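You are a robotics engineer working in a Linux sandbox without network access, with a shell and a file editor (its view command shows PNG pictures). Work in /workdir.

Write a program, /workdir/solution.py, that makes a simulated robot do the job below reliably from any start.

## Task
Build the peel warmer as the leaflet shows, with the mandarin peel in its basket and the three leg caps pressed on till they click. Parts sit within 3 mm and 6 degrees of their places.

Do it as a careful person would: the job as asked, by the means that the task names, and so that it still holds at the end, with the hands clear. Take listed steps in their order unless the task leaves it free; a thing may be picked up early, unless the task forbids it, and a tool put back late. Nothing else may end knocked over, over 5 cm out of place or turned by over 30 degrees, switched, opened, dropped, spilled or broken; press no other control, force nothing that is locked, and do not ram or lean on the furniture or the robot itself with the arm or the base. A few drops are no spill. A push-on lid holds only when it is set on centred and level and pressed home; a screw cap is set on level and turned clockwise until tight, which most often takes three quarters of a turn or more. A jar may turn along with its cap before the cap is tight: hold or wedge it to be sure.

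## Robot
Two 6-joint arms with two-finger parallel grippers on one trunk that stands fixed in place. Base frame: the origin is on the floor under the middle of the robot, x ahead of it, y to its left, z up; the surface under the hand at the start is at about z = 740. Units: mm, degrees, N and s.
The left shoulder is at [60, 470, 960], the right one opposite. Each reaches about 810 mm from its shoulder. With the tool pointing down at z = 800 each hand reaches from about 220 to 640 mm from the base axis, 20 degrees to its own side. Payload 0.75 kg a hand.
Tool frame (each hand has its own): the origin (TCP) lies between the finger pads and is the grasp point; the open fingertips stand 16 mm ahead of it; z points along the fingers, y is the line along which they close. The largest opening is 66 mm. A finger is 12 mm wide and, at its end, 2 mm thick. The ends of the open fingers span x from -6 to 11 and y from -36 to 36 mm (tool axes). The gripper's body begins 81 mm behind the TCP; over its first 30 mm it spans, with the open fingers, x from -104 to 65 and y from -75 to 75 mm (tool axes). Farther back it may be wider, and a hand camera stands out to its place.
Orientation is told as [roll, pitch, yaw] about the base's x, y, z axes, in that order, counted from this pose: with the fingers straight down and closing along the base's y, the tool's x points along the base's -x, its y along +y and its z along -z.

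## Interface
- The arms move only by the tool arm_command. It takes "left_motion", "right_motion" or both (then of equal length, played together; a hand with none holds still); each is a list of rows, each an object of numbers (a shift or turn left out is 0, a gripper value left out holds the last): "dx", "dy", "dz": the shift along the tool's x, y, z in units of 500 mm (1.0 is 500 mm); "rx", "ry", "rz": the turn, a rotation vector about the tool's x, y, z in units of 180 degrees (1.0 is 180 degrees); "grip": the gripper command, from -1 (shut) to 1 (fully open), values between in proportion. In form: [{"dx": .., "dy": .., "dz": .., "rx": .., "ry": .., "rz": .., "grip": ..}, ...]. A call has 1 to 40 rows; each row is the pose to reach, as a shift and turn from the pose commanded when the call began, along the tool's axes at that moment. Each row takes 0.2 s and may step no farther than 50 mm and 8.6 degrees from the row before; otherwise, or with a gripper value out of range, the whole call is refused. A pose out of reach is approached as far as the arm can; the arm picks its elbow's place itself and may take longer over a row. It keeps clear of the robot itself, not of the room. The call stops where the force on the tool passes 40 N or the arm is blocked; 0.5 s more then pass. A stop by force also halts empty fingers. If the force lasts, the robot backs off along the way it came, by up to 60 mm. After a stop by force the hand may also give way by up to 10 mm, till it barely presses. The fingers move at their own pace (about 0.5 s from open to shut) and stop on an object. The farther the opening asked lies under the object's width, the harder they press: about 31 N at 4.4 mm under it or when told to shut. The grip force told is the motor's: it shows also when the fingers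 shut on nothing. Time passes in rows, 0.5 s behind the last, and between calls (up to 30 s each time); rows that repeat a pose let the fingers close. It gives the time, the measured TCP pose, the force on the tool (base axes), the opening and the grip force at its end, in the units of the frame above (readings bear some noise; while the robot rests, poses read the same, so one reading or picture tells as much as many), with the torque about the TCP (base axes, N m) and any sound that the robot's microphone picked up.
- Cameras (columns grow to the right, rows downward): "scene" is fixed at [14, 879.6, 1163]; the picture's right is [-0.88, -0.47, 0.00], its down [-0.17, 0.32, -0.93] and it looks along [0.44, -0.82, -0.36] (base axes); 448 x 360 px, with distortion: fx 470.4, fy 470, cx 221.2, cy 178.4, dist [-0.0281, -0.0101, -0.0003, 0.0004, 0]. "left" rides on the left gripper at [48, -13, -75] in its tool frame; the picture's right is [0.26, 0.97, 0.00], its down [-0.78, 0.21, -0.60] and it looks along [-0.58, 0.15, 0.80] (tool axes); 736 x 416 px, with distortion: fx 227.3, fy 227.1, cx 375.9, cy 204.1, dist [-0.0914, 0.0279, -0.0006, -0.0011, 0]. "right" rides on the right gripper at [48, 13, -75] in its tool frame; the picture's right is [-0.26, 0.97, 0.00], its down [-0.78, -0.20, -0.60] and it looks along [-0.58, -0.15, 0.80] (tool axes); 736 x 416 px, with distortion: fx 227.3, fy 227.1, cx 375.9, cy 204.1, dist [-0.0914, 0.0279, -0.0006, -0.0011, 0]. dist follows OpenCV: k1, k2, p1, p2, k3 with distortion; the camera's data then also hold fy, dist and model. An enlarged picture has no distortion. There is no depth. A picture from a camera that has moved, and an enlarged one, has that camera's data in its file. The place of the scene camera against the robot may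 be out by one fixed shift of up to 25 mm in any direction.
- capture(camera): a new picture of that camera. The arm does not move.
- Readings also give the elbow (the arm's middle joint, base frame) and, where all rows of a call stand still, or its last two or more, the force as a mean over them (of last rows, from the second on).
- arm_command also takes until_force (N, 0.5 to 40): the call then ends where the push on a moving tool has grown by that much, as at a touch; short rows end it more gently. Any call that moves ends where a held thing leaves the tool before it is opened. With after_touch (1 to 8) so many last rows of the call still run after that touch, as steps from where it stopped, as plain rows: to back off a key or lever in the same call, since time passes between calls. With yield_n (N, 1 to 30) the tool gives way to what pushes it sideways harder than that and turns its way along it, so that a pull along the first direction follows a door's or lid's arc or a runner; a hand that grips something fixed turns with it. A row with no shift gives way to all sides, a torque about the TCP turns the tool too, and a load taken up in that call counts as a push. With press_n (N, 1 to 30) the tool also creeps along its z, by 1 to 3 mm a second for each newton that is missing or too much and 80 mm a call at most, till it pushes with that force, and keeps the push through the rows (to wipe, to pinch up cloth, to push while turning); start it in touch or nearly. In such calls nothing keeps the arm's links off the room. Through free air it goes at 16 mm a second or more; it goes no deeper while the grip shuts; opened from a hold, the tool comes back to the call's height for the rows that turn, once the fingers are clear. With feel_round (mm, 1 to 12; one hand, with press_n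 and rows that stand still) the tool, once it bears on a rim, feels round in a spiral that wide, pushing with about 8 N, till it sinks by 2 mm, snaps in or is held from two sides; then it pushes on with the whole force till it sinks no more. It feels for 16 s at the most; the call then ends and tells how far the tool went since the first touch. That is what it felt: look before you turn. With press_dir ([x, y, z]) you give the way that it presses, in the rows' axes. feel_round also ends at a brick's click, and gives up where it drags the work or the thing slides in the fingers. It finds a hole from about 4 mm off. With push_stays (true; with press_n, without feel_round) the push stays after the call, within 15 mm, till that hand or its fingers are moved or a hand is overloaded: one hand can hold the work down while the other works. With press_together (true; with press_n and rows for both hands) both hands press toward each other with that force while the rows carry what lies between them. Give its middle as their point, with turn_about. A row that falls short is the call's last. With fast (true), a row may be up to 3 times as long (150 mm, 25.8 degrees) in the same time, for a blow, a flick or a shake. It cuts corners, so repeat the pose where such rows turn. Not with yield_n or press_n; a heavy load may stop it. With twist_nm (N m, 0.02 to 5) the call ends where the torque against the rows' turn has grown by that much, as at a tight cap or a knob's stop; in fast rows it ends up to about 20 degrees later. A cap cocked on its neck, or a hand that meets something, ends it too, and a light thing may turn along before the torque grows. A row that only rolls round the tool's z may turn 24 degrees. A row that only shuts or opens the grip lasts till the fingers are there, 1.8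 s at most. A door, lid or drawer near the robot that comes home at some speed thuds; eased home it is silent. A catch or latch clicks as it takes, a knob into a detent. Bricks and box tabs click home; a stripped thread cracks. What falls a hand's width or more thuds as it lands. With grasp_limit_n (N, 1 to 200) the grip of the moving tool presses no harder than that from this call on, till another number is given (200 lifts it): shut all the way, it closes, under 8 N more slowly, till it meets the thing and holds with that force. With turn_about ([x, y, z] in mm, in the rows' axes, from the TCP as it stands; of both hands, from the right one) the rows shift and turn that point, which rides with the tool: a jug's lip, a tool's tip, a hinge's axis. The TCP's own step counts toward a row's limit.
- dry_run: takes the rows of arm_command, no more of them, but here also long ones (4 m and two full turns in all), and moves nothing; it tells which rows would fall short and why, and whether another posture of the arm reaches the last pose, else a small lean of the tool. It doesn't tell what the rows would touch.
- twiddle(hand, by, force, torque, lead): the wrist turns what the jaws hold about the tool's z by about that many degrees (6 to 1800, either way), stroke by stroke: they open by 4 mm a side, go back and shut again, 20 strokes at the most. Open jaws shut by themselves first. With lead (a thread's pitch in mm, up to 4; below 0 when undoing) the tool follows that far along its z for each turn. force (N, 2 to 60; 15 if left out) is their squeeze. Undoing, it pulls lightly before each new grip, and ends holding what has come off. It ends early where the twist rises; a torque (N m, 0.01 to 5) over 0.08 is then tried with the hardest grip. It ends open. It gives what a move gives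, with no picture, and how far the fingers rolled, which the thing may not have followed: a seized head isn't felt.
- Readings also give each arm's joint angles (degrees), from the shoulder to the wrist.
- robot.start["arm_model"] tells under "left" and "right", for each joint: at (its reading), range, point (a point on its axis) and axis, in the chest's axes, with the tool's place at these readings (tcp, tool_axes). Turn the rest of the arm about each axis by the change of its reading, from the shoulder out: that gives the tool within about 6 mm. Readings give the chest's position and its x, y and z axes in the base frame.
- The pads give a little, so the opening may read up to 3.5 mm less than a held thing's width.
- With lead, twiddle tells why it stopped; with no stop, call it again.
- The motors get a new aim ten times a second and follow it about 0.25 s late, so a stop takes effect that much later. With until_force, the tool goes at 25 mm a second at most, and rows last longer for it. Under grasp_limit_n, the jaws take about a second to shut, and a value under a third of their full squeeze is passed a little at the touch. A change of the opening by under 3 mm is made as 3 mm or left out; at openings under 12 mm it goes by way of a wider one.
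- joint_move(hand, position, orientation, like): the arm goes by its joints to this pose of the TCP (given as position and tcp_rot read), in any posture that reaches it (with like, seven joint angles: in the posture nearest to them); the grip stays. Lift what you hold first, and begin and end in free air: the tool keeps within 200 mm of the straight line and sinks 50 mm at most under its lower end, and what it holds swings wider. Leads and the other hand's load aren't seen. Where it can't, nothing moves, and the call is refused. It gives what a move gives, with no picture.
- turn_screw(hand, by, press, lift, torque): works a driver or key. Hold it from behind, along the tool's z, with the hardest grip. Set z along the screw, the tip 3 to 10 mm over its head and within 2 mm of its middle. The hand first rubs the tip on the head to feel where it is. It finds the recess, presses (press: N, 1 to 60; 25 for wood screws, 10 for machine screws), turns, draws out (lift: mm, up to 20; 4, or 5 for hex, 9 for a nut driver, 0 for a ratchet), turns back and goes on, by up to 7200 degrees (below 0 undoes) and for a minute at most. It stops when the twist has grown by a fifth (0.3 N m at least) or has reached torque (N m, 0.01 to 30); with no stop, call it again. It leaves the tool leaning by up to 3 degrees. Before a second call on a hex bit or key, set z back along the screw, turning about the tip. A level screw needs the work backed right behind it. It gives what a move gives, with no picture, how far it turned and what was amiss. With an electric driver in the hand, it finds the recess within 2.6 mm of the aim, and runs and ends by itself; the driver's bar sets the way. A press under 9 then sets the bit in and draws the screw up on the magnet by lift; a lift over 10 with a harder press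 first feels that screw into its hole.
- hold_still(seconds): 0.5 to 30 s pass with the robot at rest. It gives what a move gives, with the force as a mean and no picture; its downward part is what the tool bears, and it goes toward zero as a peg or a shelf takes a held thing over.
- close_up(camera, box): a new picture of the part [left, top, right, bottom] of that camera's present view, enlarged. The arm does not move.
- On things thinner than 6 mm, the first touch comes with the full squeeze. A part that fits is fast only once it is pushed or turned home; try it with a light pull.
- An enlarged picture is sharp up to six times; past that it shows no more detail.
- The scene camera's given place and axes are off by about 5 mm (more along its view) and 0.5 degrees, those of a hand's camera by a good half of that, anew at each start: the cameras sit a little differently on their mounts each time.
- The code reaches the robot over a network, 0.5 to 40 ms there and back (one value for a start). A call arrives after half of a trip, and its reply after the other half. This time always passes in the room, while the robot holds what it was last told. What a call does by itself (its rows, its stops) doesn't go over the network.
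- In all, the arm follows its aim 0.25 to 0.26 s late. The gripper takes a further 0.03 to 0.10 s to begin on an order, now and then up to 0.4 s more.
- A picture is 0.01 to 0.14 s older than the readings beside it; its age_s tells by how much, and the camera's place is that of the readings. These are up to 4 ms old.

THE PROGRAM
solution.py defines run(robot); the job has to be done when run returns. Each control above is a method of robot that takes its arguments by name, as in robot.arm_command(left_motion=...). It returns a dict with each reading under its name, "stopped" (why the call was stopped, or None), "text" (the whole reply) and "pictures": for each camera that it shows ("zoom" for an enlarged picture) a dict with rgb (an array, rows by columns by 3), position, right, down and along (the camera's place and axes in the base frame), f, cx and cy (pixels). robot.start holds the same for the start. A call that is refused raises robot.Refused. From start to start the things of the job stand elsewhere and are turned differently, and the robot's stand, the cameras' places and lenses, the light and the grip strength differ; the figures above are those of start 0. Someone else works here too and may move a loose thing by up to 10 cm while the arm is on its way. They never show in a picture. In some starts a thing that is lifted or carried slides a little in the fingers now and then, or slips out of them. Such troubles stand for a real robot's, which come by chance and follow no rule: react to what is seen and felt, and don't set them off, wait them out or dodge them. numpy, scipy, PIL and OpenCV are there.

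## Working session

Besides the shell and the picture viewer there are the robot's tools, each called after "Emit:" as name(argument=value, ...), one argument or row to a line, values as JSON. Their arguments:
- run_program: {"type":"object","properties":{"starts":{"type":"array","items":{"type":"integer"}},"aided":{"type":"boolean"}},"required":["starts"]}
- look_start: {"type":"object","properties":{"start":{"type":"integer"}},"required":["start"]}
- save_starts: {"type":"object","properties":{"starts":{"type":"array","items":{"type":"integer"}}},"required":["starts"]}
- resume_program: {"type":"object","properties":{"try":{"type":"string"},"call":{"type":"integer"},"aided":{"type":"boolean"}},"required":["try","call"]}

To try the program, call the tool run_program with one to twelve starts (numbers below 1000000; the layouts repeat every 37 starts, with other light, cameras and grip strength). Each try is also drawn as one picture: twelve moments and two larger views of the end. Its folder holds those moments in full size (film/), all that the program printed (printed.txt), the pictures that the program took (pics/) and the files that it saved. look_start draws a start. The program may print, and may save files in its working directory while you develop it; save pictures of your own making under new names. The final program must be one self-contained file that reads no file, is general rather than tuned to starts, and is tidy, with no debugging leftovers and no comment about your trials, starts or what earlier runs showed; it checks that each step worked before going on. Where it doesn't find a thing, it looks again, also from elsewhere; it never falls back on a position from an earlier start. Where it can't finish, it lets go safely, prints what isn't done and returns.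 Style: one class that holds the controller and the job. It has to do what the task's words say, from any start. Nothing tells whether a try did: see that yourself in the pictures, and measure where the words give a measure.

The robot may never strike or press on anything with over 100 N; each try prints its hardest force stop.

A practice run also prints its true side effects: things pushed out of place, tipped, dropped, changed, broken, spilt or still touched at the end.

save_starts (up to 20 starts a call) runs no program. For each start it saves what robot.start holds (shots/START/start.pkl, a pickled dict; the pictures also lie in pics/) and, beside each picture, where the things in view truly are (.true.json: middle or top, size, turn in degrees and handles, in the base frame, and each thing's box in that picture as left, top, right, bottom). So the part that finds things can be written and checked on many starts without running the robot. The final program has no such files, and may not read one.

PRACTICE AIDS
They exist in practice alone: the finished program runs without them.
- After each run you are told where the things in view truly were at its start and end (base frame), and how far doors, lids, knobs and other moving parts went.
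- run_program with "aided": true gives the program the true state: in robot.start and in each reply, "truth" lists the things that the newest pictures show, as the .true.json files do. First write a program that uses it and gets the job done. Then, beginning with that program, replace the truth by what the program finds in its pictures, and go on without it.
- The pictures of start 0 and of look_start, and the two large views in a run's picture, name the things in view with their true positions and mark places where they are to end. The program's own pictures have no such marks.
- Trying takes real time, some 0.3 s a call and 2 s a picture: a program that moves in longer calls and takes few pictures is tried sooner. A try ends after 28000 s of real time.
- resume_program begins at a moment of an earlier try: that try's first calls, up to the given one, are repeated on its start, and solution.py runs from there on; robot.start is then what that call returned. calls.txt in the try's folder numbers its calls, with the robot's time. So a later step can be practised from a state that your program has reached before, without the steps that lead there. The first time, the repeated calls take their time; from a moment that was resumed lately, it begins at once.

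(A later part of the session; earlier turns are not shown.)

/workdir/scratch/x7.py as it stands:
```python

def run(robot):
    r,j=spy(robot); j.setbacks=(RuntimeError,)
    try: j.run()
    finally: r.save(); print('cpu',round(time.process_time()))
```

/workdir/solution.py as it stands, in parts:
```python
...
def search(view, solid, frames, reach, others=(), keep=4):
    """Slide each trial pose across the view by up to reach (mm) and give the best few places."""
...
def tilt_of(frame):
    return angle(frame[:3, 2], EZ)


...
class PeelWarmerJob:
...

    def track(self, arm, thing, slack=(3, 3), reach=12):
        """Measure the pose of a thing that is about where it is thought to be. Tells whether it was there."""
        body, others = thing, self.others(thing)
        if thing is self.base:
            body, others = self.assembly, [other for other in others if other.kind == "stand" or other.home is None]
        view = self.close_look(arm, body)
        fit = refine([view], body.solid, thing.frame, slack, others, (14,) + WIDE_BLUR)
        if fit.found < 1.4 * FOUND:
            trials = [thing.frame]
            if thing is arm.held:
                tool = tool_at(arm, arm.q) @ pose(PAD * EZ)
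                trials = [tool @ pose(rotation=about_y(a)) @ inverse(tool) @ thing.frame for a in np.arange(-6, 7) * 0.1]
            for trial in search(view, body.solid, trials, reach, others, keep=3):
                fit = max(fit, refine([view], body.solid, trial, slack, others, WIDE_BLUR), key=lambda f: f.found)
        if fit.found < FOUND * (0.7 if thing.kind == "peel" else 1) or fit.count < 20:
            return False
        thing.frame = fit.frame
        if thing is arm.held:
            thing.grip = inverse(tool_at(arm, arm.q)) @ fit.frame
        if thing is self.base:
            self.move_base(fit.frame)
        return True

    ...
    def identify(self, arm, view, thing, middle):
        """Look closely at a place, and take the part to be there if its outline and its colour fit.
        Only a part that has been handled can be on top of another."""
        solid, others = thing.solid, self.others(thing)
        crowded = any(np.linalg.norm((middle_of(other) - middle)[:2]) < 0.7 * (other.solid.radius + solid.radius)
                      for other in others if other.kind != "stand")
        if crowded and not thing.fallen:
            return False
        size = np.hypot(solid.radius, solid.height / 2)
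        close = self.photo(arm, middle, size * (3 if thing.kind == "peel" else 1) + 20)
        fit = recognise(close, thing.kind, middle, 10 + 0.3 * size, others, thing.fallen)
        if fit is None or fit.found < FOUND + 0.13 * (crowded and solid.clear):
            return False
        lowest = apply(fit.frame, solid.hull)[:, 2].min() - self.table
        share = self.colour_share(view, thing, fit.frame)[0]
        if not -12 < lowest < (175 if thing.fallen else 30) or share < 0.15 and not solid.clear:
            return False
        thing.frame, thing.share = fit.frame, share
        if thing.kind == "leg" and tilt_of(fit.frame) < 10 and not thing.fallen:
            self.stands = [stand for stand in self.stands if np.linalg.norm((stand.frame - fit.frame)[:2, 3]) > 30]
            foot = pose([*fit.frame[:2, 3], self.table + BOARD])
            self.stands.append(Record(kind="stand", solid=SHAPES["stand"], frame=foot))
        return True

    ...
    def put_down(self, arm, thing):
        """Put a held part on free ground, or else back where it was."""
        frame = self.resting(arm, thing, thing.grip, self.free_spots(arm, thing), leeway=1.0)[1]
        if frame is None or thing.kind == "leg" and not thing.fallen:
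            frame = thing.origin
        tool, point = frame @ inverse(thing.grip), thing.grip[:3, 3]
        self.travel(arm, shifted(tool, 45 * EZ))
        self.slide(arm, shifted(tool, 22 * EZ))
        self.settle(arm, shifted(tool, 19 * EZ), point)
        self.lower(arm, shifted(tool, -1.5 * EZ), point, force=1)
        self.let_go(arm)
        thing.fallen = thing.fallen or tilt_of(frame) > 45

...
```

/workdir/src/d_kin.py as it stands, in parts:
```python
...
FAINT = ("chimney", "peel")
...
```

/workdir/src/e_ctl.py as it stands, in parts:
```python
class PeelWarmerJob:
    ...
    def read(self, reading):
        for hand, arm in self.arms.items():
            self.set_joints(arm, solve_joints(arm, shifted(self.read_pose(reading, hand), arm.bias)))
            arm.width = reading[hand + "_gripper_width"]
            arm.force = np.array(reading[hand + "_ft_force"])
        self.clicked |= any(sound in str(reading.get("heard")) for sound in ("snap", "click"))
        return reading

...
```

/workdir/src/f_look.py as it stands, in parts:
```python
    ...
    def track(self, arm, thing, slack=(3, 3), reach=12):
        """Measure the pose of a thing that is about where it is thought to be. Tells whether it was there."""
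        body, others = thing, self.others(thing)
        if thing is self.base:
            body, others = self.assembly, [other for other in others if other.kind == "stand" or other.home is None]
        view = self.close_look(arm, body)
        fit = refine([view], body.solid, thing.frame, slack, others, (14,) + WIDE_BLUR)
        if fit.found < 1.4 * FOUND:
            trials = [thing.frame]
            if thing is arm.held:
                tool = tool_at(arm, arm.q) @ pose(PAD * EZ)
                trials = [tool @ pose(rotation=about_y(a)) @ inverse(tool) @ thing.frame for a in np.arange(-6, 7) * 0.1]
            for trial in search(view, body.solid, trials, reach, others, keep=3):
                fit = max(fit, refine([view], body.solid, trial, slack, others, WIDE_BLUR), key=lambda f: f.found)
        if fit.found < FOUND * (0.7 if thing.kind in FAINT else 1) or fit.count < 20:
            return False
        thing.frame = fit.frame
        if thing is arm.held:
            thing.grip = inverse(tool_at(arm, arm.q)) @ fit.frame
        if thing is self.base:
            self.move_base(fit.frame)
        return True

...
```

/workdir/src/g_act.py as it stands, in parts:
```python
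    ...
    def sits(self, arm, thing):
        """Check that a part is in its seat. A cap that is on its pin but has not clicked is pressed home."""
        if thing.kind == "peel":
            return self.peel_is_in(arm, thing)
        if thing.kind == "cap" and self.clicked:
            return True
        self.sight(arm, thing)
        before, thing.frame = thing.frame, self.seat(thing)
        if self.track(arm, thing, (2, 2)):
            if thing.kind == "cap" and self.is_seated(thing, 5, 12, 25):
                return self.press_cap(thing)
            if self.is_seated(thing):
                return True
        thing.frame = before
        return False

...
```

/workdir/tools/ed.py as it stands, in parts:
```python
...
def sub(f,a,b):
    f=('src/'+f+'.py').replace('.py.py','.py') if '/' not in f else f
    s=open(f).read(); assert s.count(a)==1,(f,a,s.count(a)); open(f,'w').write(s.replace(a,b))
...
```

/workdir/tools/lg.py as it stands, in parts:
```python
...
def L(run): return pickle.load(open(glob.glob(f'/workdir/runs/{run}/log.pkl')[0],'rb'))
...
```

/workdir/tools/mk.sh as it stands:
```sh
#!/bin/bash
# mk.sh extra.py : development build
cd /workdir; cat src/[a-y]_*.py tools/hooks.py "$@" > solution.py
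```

```bash
cd /workdir && cat src/b_vis.py src/c_tint.py; cat tools/hooks.py tools/lg.py tools/ed.py
```

```text
WIDE_BLUR = (8, 5, 3, 2, 1.3, 1.0)


def shape(*lathes, clear=False):
    """A solid made of lathes: each is a list of axis places and a closed, anticlockwise
    (radius, height) outline. A third number in a corner weighs its edge in pictures."""
    faces, corners = [], []
    for places, outline in lathes:
        points = np.array([p[:2] for p in outline], float)
        ahead = np.roll(points, -1, axis=0)
        normal = unit((ahead - points)[:, ::-1] * [1, -1])
        for place in places:
            for k, corner in enumerate(outline):
                if points[k, 0] > 0 or ahead[k, 0] > 0:
                    faces.append([*place, *points[k], *ahead[k], *normal[k]])
                if points[k, 0] > 0:
                    weight = corner[2] if len(corner) > 2 else 0.0
                    corners.append([*place, *points[k], *normal[k - 1], *normal[k], weight])
    faces = np.array(faces)
    radius = (np.hypot(faces[:, 0], faces[:, 1]) + faces[:, 2]).max()
    hull = [(x + r * np.cos(a), y + r * np.sin(a), z) for x, y, r, z, *_ in corners for a in np.arange(0, 6.2, 0.39)]
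    return Record(faces=faces, corners=np.array(corners), hull=np.array(hull), skin=skin(faces), wire=None,
                  members=(), clear=clear, radius=radius, height=faces[:, 3].max())


def compound(members):
    """A solid made of other solids, each with its pose."""
    return Record(members=members, radius=members[0][0].radius, height=max(at[2, 3] + solid.height for solid, at in members))


def skin(faces, count=40):
    """Points spread evenly over the top and the sides of a solid."""
    ox, oy, r0, z0, r1, z1 = faces[faces[:, 7] > -0.5].T[:6]
    area = np.r_[0, np.cumsum(np.hypot(r1 - r0, z1 - z0) * (r0 + r1))]
    share, k = np.modf(np.interp((np.arange(count) + 0.5) / count * area[-1], area, np.arange(len(area))))
    k, phi = k.astype(int), 2.4 * np.arange(count)
    r = r0[k] + share * (r1 - r0)[k]
    return np.c_[ox[k] + r * np.cos(phi), oy[k] + r * np.sin(phi), z0[k] + share * (z1 - z0)[k]]


def hidden_by_solid(solid, frame, points, eye):
    """Which points a solid hides from the eye: rays against the cones of its faces."""
    local = inverse(frame)
    points, eye = apply(local, points), apply(local, eye)
    length = np.linalg.norm(eye - points, axis=1)[:, None]
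    ray = (eye - points) / length
    passing = np.linalg.norm(np.cross(ray, eye - EZ * solid.height / 2), axis=1) < np.hypot(solid.radius, solid.height / 2)
    points, length, ray = points[passing], length[passing], ray[passing]
    ox, oy, r0, z0, r1, z1 = solid.faces.T[:6]
    dr, dz = r1 - r0, z1 - z0
    x, y, z = points[:, :1] - ox, points[:, 1:2] - oy, points[:, 2:] - z0
    vx, vy, vz = ray[:, :1], ray[:, 1:2], ray[:, 2:]
    edge = r0 * dz + z * dr
    a = (vx * vx + vy * vy) * dz * dz - (vz * dr) ** 2 + 1e-12
    b = (x * vx + y * vy) * dz * dz - edge * vz * dr
    c = (x * x + y * y) * dz * dz - edge * edge
    root = np.sqrt(np.maximum(b * b - a * c, 0))
    hidden = np.zeros(len(points), bool)
    for t in ((-b - root) / a, (-b + root) / a):
        u, w = np.hypot(x + t * vx, y + t * vy) - r0, z + t * vz
        along = (u * dr + w * dz) / (dr * dr + dz * dz)
        on_face = (np.abs(u * dz - w * dr) < 1e-3 * np.hypot(dr, dz)) & (along >= 0) & (along <= 1)
        hidden |= (on_face & (t > 0.8) & (t < length)).any(axis=1)
    passing[passing] = hidden
    return passing


def hidden_by_hull(planes, points, eye):
    """Which points a convex body (rows of n.x + d <= 0) hides from the eye."""
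    start = points @ planes[:, :3].T + planes[:, 3]
    slope = (eye - points) @ planes[:, :3].T + 1e-12
    t = -start / slope
    enter = np.where(slope < 0, t, 0).max(axis=1)
    return np.maximum(enter, 0) < np.minimum(np.where(slope > 0, t, 1).min(axis=1), 1)


def outline(solid, frame, eye, spacing):
    """Points, tangents and weights along the edges that a solid shows to the eye,
    in the solid's frame. Nothing of a clear solid hides its own edges."""
    if solid.wire:
        return solid.wire
    local_eye = apply(inverse(frame), eye)
    points, tangents, weights = [], [], []
    for ox, oy, r, z, ar, az, br, bz, crease in solid.corners:
        phi = np.linspace(0, 2 * np.pi, max(12, int(2 * np.pi * r / spacing)), endpoint=False)
        out = np.c_[np.cos(phi), np.sin(phi), 0 * phi]
        ring = out * r + [ox, oy, z]
        sight = local_eye - ring
        radial = (sight * out).sum(axis=1)
        first, second = ar * radial + az * sight[:, 2] > 0, br * radial + bz * sight[:, 2] > 0
        convex = ar * bz - az * br > 0
        weight = np.where(first != second, float(convex), crease * (first | solid.clear))
        points.append(ring)
        tangents.append(np.c_[-out[:, 1], out[:, 0], 0 * phi])
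        weights.append(weight)
    for ox, oy, r0, z0, r1, z1, nr, nz in solid.faces[solid.faces[:, 6] > 0.05]:
        x, y, z = local_eye - [ox, oy, z0]
        cosine = (r0 - nz * z / nr) / max(np.hypot(x, y), 1e-6)
        count = int(round(np.hypot(r1 - r0, z1 - z0) / spacing))
        if abs(cosine) < 1 and count:
            for phi in np.arctan2(y, x) + np.arccos(cosine) * np.array([-1, 1]):
                out = np.array([np.cos(phi), np.sin(phi), 0])
                step = out * (r1 - r0) + EZ * (z1 - z0)
                points.append(out * r0 + [ox, oy, z0] + (np.arange(count)[:, None] + 0.5) / count * step)
                tangents.append(np.tile(unit(step), (count, 1)))
                weights.append(np.ones(count))
    points, tangents, weights = (np.concatenate(x) for x in (points, tangents, weights))
    keep = weights > 0
    if not solid.clear:
        keep[keep] = ~hidden_by_solid(solid, np.eye(4), points[keep], local_eye)
    return points[keep], tangents[keep], weights[keep]


def project(view, points):
    """Pixels and depths of points in a view."""
    local = (np.asarray(points, float) - view.frame[:3, 3]) @ view.frame[:3, :3]
    depth = np.maximum(local[..., 2:], 1.0)
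    return local[..., :2] / depth * view.f + view.centre, local[..., 2]


def inside(view, pixels, margin=3):
    size = np.array(view.rgb.shape[1::-1])
    return ((pixels > margin) & (pixels < size - 1 - margin)).all(axis=-1)


def visible_edges(view, solid, frame, spacing, others=()):
    """The outline of a solid, less what lies outside the view or behind other things."""
    if solid.members:
        members = [Record(solid=member, at=at, frame=frame @ at) for member, at in solid.members]
        edges = []
        for member in members:
            points, tangents, weights = visible_edges(view, member.solid, member.frame, spacing,
                                                      [*others, *(m for m in members if m is not member)])
            edges.append((apply(member.at, points), tangents @ member.at[:3, :3].T, weights))
        return [np.concatenate(column) for column in zip(*edges)]
    eye = view.frame[:3, 3]
    points, tangents, weights = outline(solid, frame, eye, spacing)
    world = apply(frame, points)
    pixels, depth = project(view, world)
    keep = inside(view, pixels) & (depth > 20)
    for planes in view.fingers:
        keep &= ~hidden_by_hull(planes, world, eye)
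    for other in others:
        if keep.any() and not other.solid.clear:
            keep[keep] = ~hidden_by_solid(other.solid, other.frame, world[keep], eye)
    return points[keep], tangents[keep], weights[keep]


def sample(image, pixels):
    pixels = pixels.astype(np.float32)
    return cv2.remap(image, pixels[..., 0], pixels[..., 1], cv2.INTER_LINEAR, borderMode=cv2.BORDER_REPLICATE)


def edge_normals(view, world, tangents):
    pixels = project(view, world)[0]
    along = unit(project(view, world + 0.1 * tangents)[0] - pixels)
    return pixels, along[:, ::-1] * [1, -1]


def edge_peaks(view, pixels, normals, reach):
    """Offsets and strengths (0 to 1) of the colour steps on each point's normal."""
    offsets = np.arange(-reach - 2, reach + 3.0)
    line = pixels[:, None] + offsets[:, None] * normals[:, None]
    along = (normals[:, ::-1] * [1, -1])[:, None]
    strips = [sample(view.smooth, line + k * along) for k in (-2, -1, 0, 1, 2)]
    profile = np.mean(strips, axis=0)
    step = np.linalg.norm(profile[:, 2:] - profile[:, :-2], axis=2)
    sideways = np.linalg.norm(strips[3] + strips[4] - strips[0] - strips[1], axis=2)[:, 2:-2] / 3
    before, here, after = step[:, :-2], step[:, 1:-1], step[:, 2:]
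    noise = view.noise * (profile[:, 2:-2].mean(axis=2) + 25)
    peak = (here > before) & (here >= after) & (here > 0.5 * noise)
    exact = offsets[2:-2] + 0.5 * (before - after) / np.minimum(before - 2 * here + after, -1e-9) * peak
    return exact, peak * here ** 2 / (here ** 2 + noise ** 2 + 9 * sideways ** 2)


def twist_rows(view, world, origin, normals):
    """How far each point's picture moves along its normal with a twist about the origin."""
    pixels, depth = project(view, world)
    rays = (pixels - view.centre) / view.f
    pull = np.c_[normals, -(normals * rays).sum(axis=1)] @ view.frame[:3, :3].T * (view.f / depth)[:, None]
    return np.c_[pull, np.cross(world - origin, pull)]


def refine(views, solid, frame, slack, others=(), blur=(5, 3, 2, 1.3, 1.0)):
    """Fit a solid's pose to the edges in some views. Slack holds the spread (mm, degrees) that the
    starting pose is trusted to. Gives the pose, the share of edges found and the fit's information."""
    start, prior = frame, np.diag(1 / np.repeat([slack[0], np.radians(slack[1])], 3) ** 2)
    found, information, count = 0.0, prior, 0
    for sigma in blur:
        tracks = []
        for view in views:
            scale = view.f / np.linalg.norm(frame[:3, 3] - view.frame[:3, 3])
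            points, tangents, weights = visible_edges(view, solid, frame, 5 / scale, others)
            if len(points) > 12:
                pixels, normals = edge_normals(view, apply(frame, points), tangents @ frame[:3, :3].T)
                tracks.append((view, points, weights, pixels, normals,
                               *edge_peaks(view, pixels, normals, int(2.5 * sigma + 2))))
        if not tracks:
            return Record(frame=start, found=0.0, information=prior, count=0)
        for _ in range(4):
            information, gradient, hits, count = prior.copy(), prior @ twist_to(frame, start), 0.0, 0.0
            for view, points, weights, pixels, normals, offsets, strength in tracks:
                world = apply(frame, points)
                gaps = offsets - ((project(view, world)[0] - pixels) * normals).sum(axis=1)[:, None]
                match = strength * np.exp(-0.5 * (gaps / sigma) ** 2)
                total = match.sum(axis=1)
                trust = weights * total / (total + 0.25)
                rows = twist_rows(view, world, frame[:3, 3], normals)
                information += rows.T @ (rows * trust[:, None]) / (4 * sigma) ** 2
                gradient += rows.T @ (trust * (match * gaps).sum(axis=1) / (total + 1e-9)) / (4 * sigma) ** 2
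                hits += weights @ match.max(axis=1)
                count += weights.sum()
            frame = nudged(frame, np.linalg.solve(information, gradient))
            found = hits / count
    return Record(frame=frame, found=found, information=information, count=count)


def make_view(picture, frame, fingers=()):
    """A picture without distortion, ready for edge search."""
    rgb = np.ascontiguousarray(picture["rgb"])
    if "dist" in picture:
        lens = np.array([[picture["f"], 0, picture["cx"]], [0, picture["fy"], picture["cy"]], [0, 0, 1]])
        plain = lens.copy()
        plain[1, 1] = picture["f"]
        rgb = cv2.undistort(rgb, lens, np.asarray(picture["dist"]), None, plain)
    smooth = cv2.GaussianBlur(rgb.astype(np.float32), (0, 0), 0.8)
    tone = np.log(smooth + 25)
    grain = np.median(np.linalg.norm(tone[::4, 2::4] - tone[::4, :-2:4], axis=2))
    return Record(rgb=rgb, smooth=smooth, tone=tone, noise=max(0.025, 2.0 * grain), frame=frame, f=picture["f"],
                  centre=np.array([picture["cx"], picture["cy"]]), fingers=fingers)


def zoom_box(picture, camera, point, radius):
    """The part of a camera's wide picture that holds a ball."""
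    centre = apply(inverse(camera), point)
    side = unit(np.cross(centre, EY))
    ring = [centre + radius * turn(unit(centre) * a) @ side for a in np.arange(12) * np.pi / 6]
    lens = np.array([[picture["f"], 0, picture["cx"]], [0, picture["fy"], picture["cy"]], [0, 0, 1]])
    pixels = cv2.projectPoints(np.array(ring), np.zeros(3), np.zeros(3), lens, np.asarray(picture["dist"]))[0][:, 0]
    size = np.array(picture["rgb"].shape[1::-1], float)
    half = size / 2 * np.clip((np.ptp(pixels, axis=0) / size).max(), 1 / 6, 1)
    middle = np.clip((pixels.min(axis=0) + pixels.max(axis=0)) / 2, half, size - half)
    return [int(round(x)) for x in np.r_[middle - half, middle + half]]


def edge_maps(view, shrink, spread):
    """For eight directions, how well an edge with that normal lies near each pixel of a shrunk view."""
    tone = cv2.GaussianBlur(view.tone, (0, 0), 0.4 * shrink) if shrink > 1 else view.tone
    gx, gy = (cv2.Sobel(tone, cv2.CV_32F, *d, scale=0.25 * max(1, 0.6 * shrink)) for d in ((1, 0), (0, 1)))
    size = (tone.shape[1] // shrink, tone.shape[0] // shrink)
    xx, xy, yy = (cv2.resize(m.sum(axis=2)[:size[1] * shrink, :size[0] * shrink], size, interpolation=cv2.INTER_AREA)
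                  for m in (gx * gx, gx * gy, gy * gy))
    power = xx + yy + 1e-9
    maps = []
    for phi in np.arange(8) * np.pi / 8:
        across = (xx * np.cos(phi) ** 2 + 2 * xy * np.cos(phi) * np.sin(phi) + yy * np.sin(phi) ** 2) / power
        match = (across ** 6 * power / (power + (2 * view.noise) ** 2)).astype(np.float32)
        maps.append(cv2.GaussianBlur(match, (0, 0), spread))
    maps = np.array(maps)
    return maps - 0.7 * maps.mean(axis=0)


def search(view, solid, frames, reach, others=(), keep=4):
    """Slide each trial pose across the view by up to reach (mm) and give the best few places."""
    eye = view.frame[:3, 3]
    distance = np.linalg.norm(frames[0][:3, 3] - eye)
    shrink = int(np.clip(round(view.f / distance * solid.radius / 45), 1, 4))
    maps = edge_maps(view, shrink, 1.0)
    cell = shrink * distance / view.f
    half = int(reach / cell) + 1
    padded = np.pad(maps, ((0, 0), (half, half), (half, half)))
    results = []
    for frame in frames:
        points, tangents, weights = visible_edges(view, solid, frame, 3 * cell, others)
        if len(points) < 12:
            continue
        pixels, normals = edge_normals(view, apply(frame, points), tangents @ frame[:3, :3].T)
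        bins = np.round(np.arctan2(normals[:, 1], normals[:, 0]) * 8 / np.pi).astype(int) % 8
        cells = np.minimum(((pixels + 0.5) / shrink).astype(int), np.array(maps.shape[:0:-1]) - 1)
        score = np.zeros((2 * half + 1, 2 * half + 1), np.float32)
        for (u, v), k, weight in zip(cells, bins, weights):
            score += weight * padded[k, v:v + 2 * half + 1, u:u + 2 * half + 1]
        v, u = np.unravel_index(score.argmax(), score.shape)
        middle = apply(frame, EZ * solid.height / 2)
        pixel = project(view, middle)[0] + shrink * np.array([u - half, v - half])
        ray = view.frame[:3, :3] @ np.r_[(pixel - view.centre) / view.f, 1]
        results.append((score.max() / (weights.sum() + 10), shifted(frame, eye + ray * project(view, middle)[1] - middle)))
    return [frame for _, frame in sorted(results, key=lambda r: -r[0])[:keep]]

# Warmth, greenness and lightness against the table's wood (logarithmic): the mean, then the spread.
MATERIALS = {
    "wood": ((-0.02, 0.0, -0.05), (0.12, 0.03, 0.3)),
    "board": ((-1.05, -0.05, -0.25), (0.11, 0.03, 0.35)),
    "teal": ((-1.0, 0.2, -0.1), (0.2, 0.08, 0.35)),
    "white": ((-0.45, -0.03, 0.55), (0.1, 0.03, 0.2)),
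    "grey": ((-0.55, -0.05, 0.0), (0.22, 0.04, 0.25)),
    "black": ((-0.55, -0.05, -0.7), (0.17, 0.035, 0.28)),
    "brass": ((0.2, 0.2, -0.6), (0.6, 0.14, 0.3)),
    "copper": ((0.6, -0.1, -0.25), (0.45, 0.06, 0.45)),
    "orange": ((1.2, 0.2, -0.2), (0.5, 0.22, 0.25)),
    "red": ((0.35, -0.42, -0.45), (0.25, 0.1, 0.25)),
}


def in_the_clear(view, points):
    """The pixels of some points, and which of them lie in the view clear of the shut gripper."""
    pixels, depth = project(view, points)
    ray = (pixels - view.centre) / view.f
    return pixels, inside(view, pixels) & (depth > 50) & (ray[..., 1] < 0.3 * ray[..., 0] ** 2 - 0.27)


def well_seen(camera, points):
    """Which points on the table a hand's camera would show well, with some room round them."""
    local = apply(inverse(camera), points)
    x, y = local[..., :2].T / np.maximum(local[..., 2], 1)
    near = np.linalg.norm(local, axis=-1) < 1.4 * (camera[2, 3] - points[..., 2])
    return near & (np.abs(x) < 1.2) & (y > -0.75) & (y < 0.3 * x ** 2 - 0.36)


def wood_colour(view, table_points):
    pixels, seen = in_the_clear(view, table_points)
    colours = sample(view.smooth, pixels[seen][None, ::7])[0]
    warm = colours[:, 0] > 1.3 * colours[:, 2]
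    return np.median(colours[warm], axis=0) if warm.sum() > 30 else None


def material_maps(view, wood):
    """For each material, how likely each pixel shows it."""
    red, green, blue = cv2.split(np.log(view.smooth / wood.astype(np.float32) + 0.1))
    traits = red - blue, green - (red + blue) / 2, (red + green + blue) / 3
    odds = {name: np.exp(-0.5 * sum(((t - m) / s) ** 2 for t, m, s in zip(traits, mean, spread))) / spread[0] / spread[1]
            for name, (mean, spread) in MATERIALS.items()}
    total = sum(odds.values()) + 1e-3
    return {name: chance / total for name, chance in odds.items()}


def table_mask(floor):
    """The table's part of a picture: the hull round its largest stretches of wood and board."""
    count, labels, stats, _ = cv2.connectedComponentsWithStats(cv2.dilate((floor > 0.6).astype(np.uint8), np.ones((7, 7))))
    mask = np.zeros(floor.shape, np.float32)
    if count > 1:
        cv2.fillConvexPoly(mask, cv2.convexHull(cv2.findNonZero(np.uint8(labels == 1 + stats[1:, 4].argmax()))), 1)
    return mask


def relief_of(ground):
    """The ground's height everywhere: a board's within each board's rectangle, and wherever no bare table is near."""
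    raised = np.uint8(distance_transform_edt(ground != 0) * CELL > 25)
    boards = cv2.morphologyEx(np.uint8(ground == BOARD), cv2.MORPH_OPEN, np.ones((5, 5)))
    for contour in cv2.findContours(boards, cv2.RETR_EXTERNAL, cv2.CHAIN_APPROX_SIMPLE)[0]:
        cv2.fillConvexPoly(raised, np.int32(np.round(cv2.boxPoints(cv2.minAreaRect(contour)))), 1)
    return np.where(np.isnan(ground), BOARD * cv2.dilate(raised, np.ones((3, 3))), ground)


def silhouette(view, thing):
    """The pixels that a thing covers."""
    mask = np.zeros(view.rgb.shape[:2], np.uint8)
    pixels, depth = project(view, apply(thing.frame, thing.solid.hull))
    if depth.min() > 20:
        cv2.fillConvexPoly(mask, cv2.convexHull(np.round(pixels).astype(np.int32)), 1)
    return cv2.dilate(mask, np.ones((5, 5))) > 0


def coverage(view, chances, points):
    """The mean chance over each row of points, and the share of them that is in view."""
    pixels, seen = in_the_clear(view, points)
    return (sample(chances, pixels) * seen).sum(axis=1) / np.maximum(seen.sum(axis=1), 1), seen.mean(axis=1)


def likeness(view, chances, free, solid, rotation, places):
    """How much a solid, with free table round it, seems to have its middle at each place."""
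    body = (solid.skin - EZ * solid.height / 2) @ rotation.T
    share, seen = coverage(view, chances, places[:, None] + body)
    phi = np.arange(16) * np.pi / 8
    around = (np.hypot(body[:, 0], body[:, 1]).max() + 12) * np.c_[np.cos(phi), np.sin(phi), 0 * phi]
    around[:, 2] = body[:, 2].min()
    return share * coverage(view, free, places[:, None] + around)[0] ** 2 * (seen > 0.85)


def rim_likeness(view, solid, places):
    """How much the bright rim of a clear tube seems to stand over each place for its middle."""
    lines = cv2.dilate(cv2.morphologyEx(view.tone.mean(axis=2), cv2.MORPH_TOPHAT, np.ones((7, 7))), np.ones((3, 3)))
    phi = np.arange(24) * np.pi / 12
    tops, circle = places[:, None] + EZ * solid.height / 2, np.c_[np.cos(phi), np.sin(phi), 0 * phi]
    on, within, beyond = (sample(lines, project(view, tops + circle * (solid.radius + d))[0]) for d in (-1.5, -10, 7))
    return np.clip(20 * (on - np.maximum(within, beyond)), -1, 1).mean(axis=1)


def best_places(places, scores, apart):
    """The three best of some places, each with its score, that lie well apart."""
    best = []
    while len(best) < 3 and scores.max(initial=0) > 0:
        best.append((scores.max(), places[scores.argmax()]))
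        scores = scores * (np.linalg.norm(places - best[-1][1], axis=1) > apart)
    return best


def attitudes(kind, fallen=False):
    """The ways in which a part may rest, in groups, each with how far off (degrees) it may be:
    upright, aslant on an edge, on its side, upside down, on a facet of its dome."""
    spins = [about_z(a) for a in (range(0, 120, 12) if kind in ("base", "ring") else [0])]

    def tipped(degrees, count):
        return [turn(about_z(a) @ EY * np.radians(degrees)) @ spin for a in np.arange(count) * 360 / count for spin in spins]

    if len(spins) > 1:
        return [(spins, 5)] + fallen * [(tipped(12, 5), 8)]
    aslant = [(tipped(12, 6) + tipped(25, 8), 6)] if fallen or kind != "leg" else []
    over = [(tipped(90, 18), 4), (tipped(180, 1), 1)] if fallen or kind == "cap" else []
    facets = [(tipped(143, 12) + tipped(117, 15), 5)] if kind == "cap" else []
    return [(spins, 2 if aslant else 0.5)] + aslant + over + facets


def middle_of(thing):
    return apply(thing.frame, EZ * thing.solid.height / 2)


def tilt_of(frame):
    return angle(frame[:3, 2], EZ)


def cap_end_agrees(view, frame):
    """Whether the end of a cap that faces the view is dark if it is the hollow one, and light if it is the top."""
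    solid = SHAPES["cap"]
    facing = unit(view.frame[:3, 3] - frame[:3, 3]) @ frame[:3, 2]
    end = np.array([(0, 0, 0), (2, 0, 0), (-2, 0, 0), (0, 2, 0), (0, -2, 0)]) + EZ * solid.height * (facing > 0)
    end, body = (sample(view.smooth, project(view, apply(frame, p))[0][None])[0, :, 0] for p in (end, solid.skin))
    return abs(facing) < 0.45 or (end.mean() < 0.65 * np.percentile(body, 70)) == (facing < 0)


def recognise(view, kind, middle, reach, others=(), fallen=False, depths=(1,)):
    """The best fit of a part, at rest in any way, with its middle seen near a point."""
    solid, eye, fits = SHAPES[kind], view.frame[:3, 3], []
    for rotations, slack in attitudes(kind, fallen):
        trials = [pose(eye + (middle - eye) * depth - rotation[:, 2] * solid.height / 2, rotation)
                  for rotation in rotations for depth in depths]
        for trial in search(view, solid, trials, reach, others, keep=3):
            fit = refine([view], solid, trial, (6, slack), others, WIDE_BLUR)
            fit.merit = fit.found * fit.count ** 0.3 * (0.7 if kind == "cap" and not cap_end_agrees(view, fit.frame) else 1)
            fits.append(fit)
    return max(fits, key=lambda fit: fit.merit, default=None)


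import pickle, time, io
class Spy:
    """development only: logs every call"""
    def __init__(s,robot): s._r=robot; s.log=[]; s.start=robot.start; s.Refused=robot.Refused; s.tag=''; s.job=None; s.stack=[]
    def __getattr__(s,n):
        f=getattr(s._r,n)
        def g(**k):
            r=f(**k)
            d={a:b for a,b in r.items() if a not in('text','pictures') and not a.startswith('chest')}
            d['pictures']={c:{a:(cv2.imencode('.jpg',b[...,::-1],[1,96,cv2.IMWRITE_JPEG_SAMPLING_FACTOR,cv2.IMWRITE_JPEG_SAMPLING_FACTOR_444])[1] if a=='rgb' else b) for a,b in p.items()} for c,p in r.get('pictures',{}).items()}
            d.update(call=n,args={a:b for a,b in k.items() if 'motion' not in a},tag=s.tag,stack=s.stack,text=None); s.log.append(d); s.last=r
            return r
        return g
    def note(s,**k): s.log[-1].update(k)
    def save(s): pickle.dump(s.log,open('log.pkl','wb'))

def spy(robot):
    r=Spy(robot); SPY.append(r); j=PeelWarmerJob(r); photo,send=j.photo,j.send
    def ph(arm,*a,**k):
        v=photo(arm,*a,**k); r.note(h=arm.hand,cam=v.frame.copy(),tool=tool_at(arm,v.q),q=v.q,op=arm.width,table=j.table,
            asm=[(t.kind,t.home) for t in j.parts if t.home is not None],things=[(t.kind,None if t.frame is None else t.frame.copy()) for t in j.things],held=arm.held and (arm.held.kind,arm.held.grip.copy())); return v
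    def se(arm,*a,**k):
        q0=arm.q; aim0=arm.aim; o=send(arm,*a,**k); r.note(h=arm.hand,aim=arm.aim,aims=[aim0]+list(a[0]),sendargs=(a[1:],k),q=arm.q,q0=q0,tool=tool_at(arm,arm.q),way=arm.way.copy()); return o
    j.photo,j.send=ph,se
    def wrap(name,note):
        f=getattr(j,name)
        def g(*a,**k):
            n=len(r.log); old=r.stack; r.stack=old+[name]
            try: o=f(*a,**k)
            finally: r.stack=old
            note(o,*a,**k); return o
        setattr(j,name,g)
    def tr(o,arm,thing,*a,**k): r.note(track=(thing.kind,o,thing.frame.copy(),None if thing.grip is None else thing.grip.copy(),LAST[0].found,LAST[0].count,thing is arm.held))
    def st(o,arm,tool,point=PAD*EZ,slack=1,push=0): r.note(steer=(o,apply(tool,point),push))
    wrap('track',tr); wrap('steer',st)
    for n in('inspect','pick','put_on','lower','press','let_go','settle','recover','survey','find','centre','travel','slide','grip_at','put_down','press_cap','peel_is_in','find_base_again'): wrap(n,lambda *a,**k:0)
    m=j.mount
    def mo(thing): r.tag=thing.kind+(str(SOCKETS.index(thing.place)) if thing.place in SOCKETS else ''); return m(thing)
    gc=j.get_clear
    def snap():
        keep=('arms','dip','table','ground','relief','span','leaflet','parts','base','stands')
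        n=sum('snap' in d for d in r.log)
        if n<8: r.note(snap=pickle.dumps({k:getattr(j,k) for k in keep}))
        return gc()
    j.get_clear=snap
    j.mount=mo
    return r,j
_rec=recognise
def recognise(view,kind,middle,*a,**k):
    f=_rec(view,kind,middle,*a,**k); SPY[0].note(rec=(kind,middle,f and (f.frame,f.found,f.count))); return f
SPY=[]

_ref=refine; LAST=[None]
def refine(*a,**k):
    LAST[0]=_ref(*a,**k); return LAST[0]
exec(open('/workdir/tools/dev.py').read())
def L(run): return pickle.load(open(glob.glob(f'/workdir/runs/{run}/log.pkl')[0],'rb'))
def f1(a): return '['+' '.join(f'{x:.1f}' for x in np.ravel(a))+']'
def show(log,tag=None,lo=0,hi=10**9,only=None):
    for i,d in enumerate(log):
        if not lo<=i<=hi or (tag and not d['tag'].startswith(tag)): continue
        st='/'.join(d['stack'][-3:])
        if only and only not in '/'.join(d['stack']): continue
        s=f"{i} {d.get('time',0):.0f} {d['call'][:5]} {st}"
        h=d.get('h')
        if 'steer' in d: s+=f" miss{f1(d['steer'][0])} tz{d['steer'][1][2]:.1f} F{f1(d[h+'_ft_force'])}"+(f" push{d['steer'][2]}" if d['steer'][2] else '')
        elif 'track' in d:
            k,ok,fr,gr,fo,co,he=d['track']; s+=f" {k} {ok} {f1(fr[:3,3])} ax{f1(np.degrees(fr[:2,2]))} f{fo:.2f} n{co:.0f}"+(f" grip{f1(gr[:3,3])} gax{f1(np.degrees(gr[:3,2]))}" if he else '')
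        elif 'rec' in d:
            k,m,r=d['rec']; s+=f" rec {k} "+(f"{f1(r[0][:3,3])} tilt{tilt_of(r[0]):.0f} f{r[1]:.2f}" if r else 'None')
        elif 'aim' in d: s+=f" at{f1(apply(d['tool'],PAD*EZ))} w{d[h+'_gripper_width']:.1f} F{f1(d[h+'_ft_force'])}"
        if d.get('stopped'): s+=' STOP '+d['stopped'][:60]
        if d.get('heard'): s+=' HEARD '+str(d['heard'])
        if d.get('say'): s+=' SAY '+str(d['say'])
        print(s)
def over(d,scale=1,all=False,gam=.7):
    v=vw(d); v.rgb=(255*(v.rgb/255)**gam).astype(np.uint8)
    if 'op' in d: v.fingers=finger_hulls(d['tool'],d['op'])
    items=[]
    if 'track' in d: items.append((compound([(SHAPES[k],h) for k,h in d['asm']]) if d['track'][0]=='base' and 'asm' in d else SHAPES[d['track'][0]],d['track'][2]))
    if 'rec' in d and d['rec'][2]: items.append((SHAPES[d['rec'][0]],d['rec'][2][0]))
    if all or not items: items+=[(SHAPES[k],T,(255,0,255)) for k,T in d['things'] if T is not None]
    return draw(v,items,scale)
def pics(log,idx,out='scratch/o.png',cols=2,scale=1,all=False,gam=.7):
    ims=[]
    for i in idx:
        im=over(log[i],scale,all,gam); cv2.putText(im,str(i),(5,20),0,.6,(255,255,255),2); ims.append(im)
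    mont(ims,'/workdir/'+out,cols)
def joints(log,idx):
    for i in idx:
        d=log[i]
        if 'aims' not in d: continue
        D=np.degrees; a0=d['aims'][0]; g=lambda a:' '.join(f'{x:5.2f}' for x in D(a)[1:5])
        print(i,'da',g(d['aim']-a0),'|dq',g(d['q']-d['q0']),'|e',g(d['aim']-d['q']), f1(d['steer'][0]) if 'steer' in d else '')

def job(log,i=-1):
    ns={}; exec(''.join(open(f).read() for f in sorted(glob.glob('/workdir/src/[a-y]_*.py'))),globals())
    d=[d for d in log if 'snap' in d][i]; j=object.__new__(PeelWarmerJob); j.__dict__.update(pickle.loads(d['snap'])); return j
import os; os.chdir('/workdir')
def sub(f,a,b):
    f=('src/'+f+'.py').replace('.py.py','.py') if '/' not in f else f
    s=open(f).read(); assert s.count(a)==1,(f,a,s.count(a)); open(f,'w').write(s.replace(a,b))
def fn(f,name,new):
    """replace a function or method by name"""
    import re
    f=('src/'+f+'.py').replace('.py.py','.py'); s=open(f).read(); m=list(re.finditer(r'^( *)(@staticmethod\n *)?def '+name+r'\(',s,re.M)); assert len(m)==1,(f,name,len(m)); m=m[0]
    ind=len(m.group(1)); lines=s[m.end():].split('\n'); n=1
    while n<len(lines) and (not lines[n].strip() or len(lines[n])-len(lines[n].lstrip())>ind): n+=1
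    while not lines[n-1].strip(): n-=1
    end=m.end()+len('\n'.join(lines[:n]))
    open(f,'w').write(s[:m.start()]+new.strip('\n')+s[end:] if new.strip() else s[:m.start()].rstrip('\n')+s[end:])
```

```bash
cd /workdir && ls runs | tail -30 && cat > scratch/q1.py <<'E'
exec(open('/workdir/tools/lg.py').read())
for f in sorted(glob.glob('runs/028_*')+glob.glob('runs/032_*')):
    try: log=L(f[5:])
    except Exception as e: print(f,e); continue
    a=[(d['track'][4],d['track'][6]) for d in log if 'track' in d and d['track'][0]=='chimney' and d['tag']=='chimney']
    print(f[5:],' '.join(f"{x:.2f}{'h' if h else ''}" for x,h in a))
E
python scratch/q1.py
```

```text
027_start29
027_start30
027_start7
028_start0
028_start10
028_start11
028_start12
028_start13
028_start14
028_start15
028_start23
028_start4
028_start6
028_start7
028_start8
029_start7
030_start7
031_start7
032_start16
032_start18
032_start19
032_start20
032_start21
032_start24
032_start25
032_start26
032_start27
032_start28
032_start7
032_start8
028_start0 0.68 0.66 0.40h 0.51h 0.54h 0.36h 0.64
028_start10 0.60 0.59 0.46h 0.43h 0.41h 0.21h 0.61
028_start11 0.52 0.49 0.33h 0.41h 0.32h 0.28h 0.55
028_start12 0.71 0.71 0.58h 0.58h 0.63h 0.62h 0.73
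028_start13 0.60 0.58 0.38h 0.44h 0.34h 0.41h 0.61
028_start14 0.63 0.60 0.60h 0.36h 0.37h 0.35h 0.64
028_start15 0.63 0.62 0.48h 0.53h 0.31h 0.34h 0.66
028_start23 0.55 0.56 0.36h 0.24h 0.31h 0.38h 0.60
028_start4 0.55 0.51 0.36h 0.27h 0.28h 0.32h 0.58
028_start6 0.65 0.60 0.38h 0.40h 0.52h 0.52h 0.66
028_start7 0.45 0.45 0.38h 0.32h 0.30h 0.24h 0.61
028_start8 0.66 0.65 0.59h 0.36h 0.58h 0.58h 0.72
032_start16 0.58 0.56 0.36h 0.36h 0.49h 0.49h 0.65
032_start18 0.64 0.59 0.50h 0.51h 0.33h 0.30h 0.68
032_start19 0.57 0.57 0.30h 0.38h 0.25h 0.42h 0.66
032_start20 0.63 0.58 0.60h 0.30h 0.32h 0.23h 0.59
032_start21 0.46 0.42 0.21h 0.17h 0.41 0.38 0.42 0.41 0.42h 0.21h 0.19h 0.44 0.38 0.47 0.43 0.38h 0.28h 0.23h 0.42h 0.51
032_start24 0.64 0.63 0.60h 0.52h 0.57h 0.57h 0.64
032_start25 0.68 0.66 0.59h 0.38h 0.56h 0.56h 0.69
032_start26 0.67 0.66 0.69h 0.67h 0.69h 0.69h 0.78
032_start27 0.64 0.62 0.60h 0.53h 0.43h 0.58h 0.67
032_start28 0.67 0.61 0.41h 0.30h 0.38h 0.39h 0.69
032_start7 0.45 0.45 0.37h 0.34h 0.24h 0.24h 0.57
032_start8 0.67 0.64 0.57h 0.40h 0.57h 0.58h 0.70
```

```bash
cd /workdir && grep -n "track(" src/*.py | grep -v "def " | grep reach; cat > scratch/e1.py <<'E'
exec(open('/workdir/tools/ed.py').read())
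sub('f_look','def track(self, arm, thing, slack=(3, 3), reach=12):','def track(self, arm, thing, slack, strict=False):')
sub('f_look','search(view, body.solid, trials, reach, others, keep=3)','search(view, body.solid, trials, 12, others, keep=3)')
sub('f_look','FOUND * (0.7 if thing.kind in FAINT else 1) or','FOUND * (0.7 if thing.kind in FAINT and not strict else 1) or')
sub('g_act','''        if self.track(arm, thing, (2, 2)):
            if thing.kind == "cap"''','''        if self.track(arm, thing, (2, 2), strict=True):
            if thing.kind == "cap"''')
sub('f_look','''        if thing.kind == "leg" and tilt_of(fit.frame) < 10 and not thing.fallen:
''','''        off_base = np.linalg.norm((fit.frame - self.base.frame)[:2, 3]) > self.base.solid.radius
        if thing.kind == "leg" and tilt_of(fit.frame) < 10 and off_base:
''')
sub('g_act','thing.kind == "leg" and not thing.fallen:','thing.kind == "leg" and tilt_of(thing.origin) < 10:')
E
python scratch/e1.py && grep -n "track(" src/*.py | grep -v ", (" ; tools/mk.sh scratch/x7.py && python -c "import ast;ast.parse(open('/workdir/solution.py').read())"
```

```text
src/f_look.py:57:    def track(self, arm, thing, slack, strict=False):
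```

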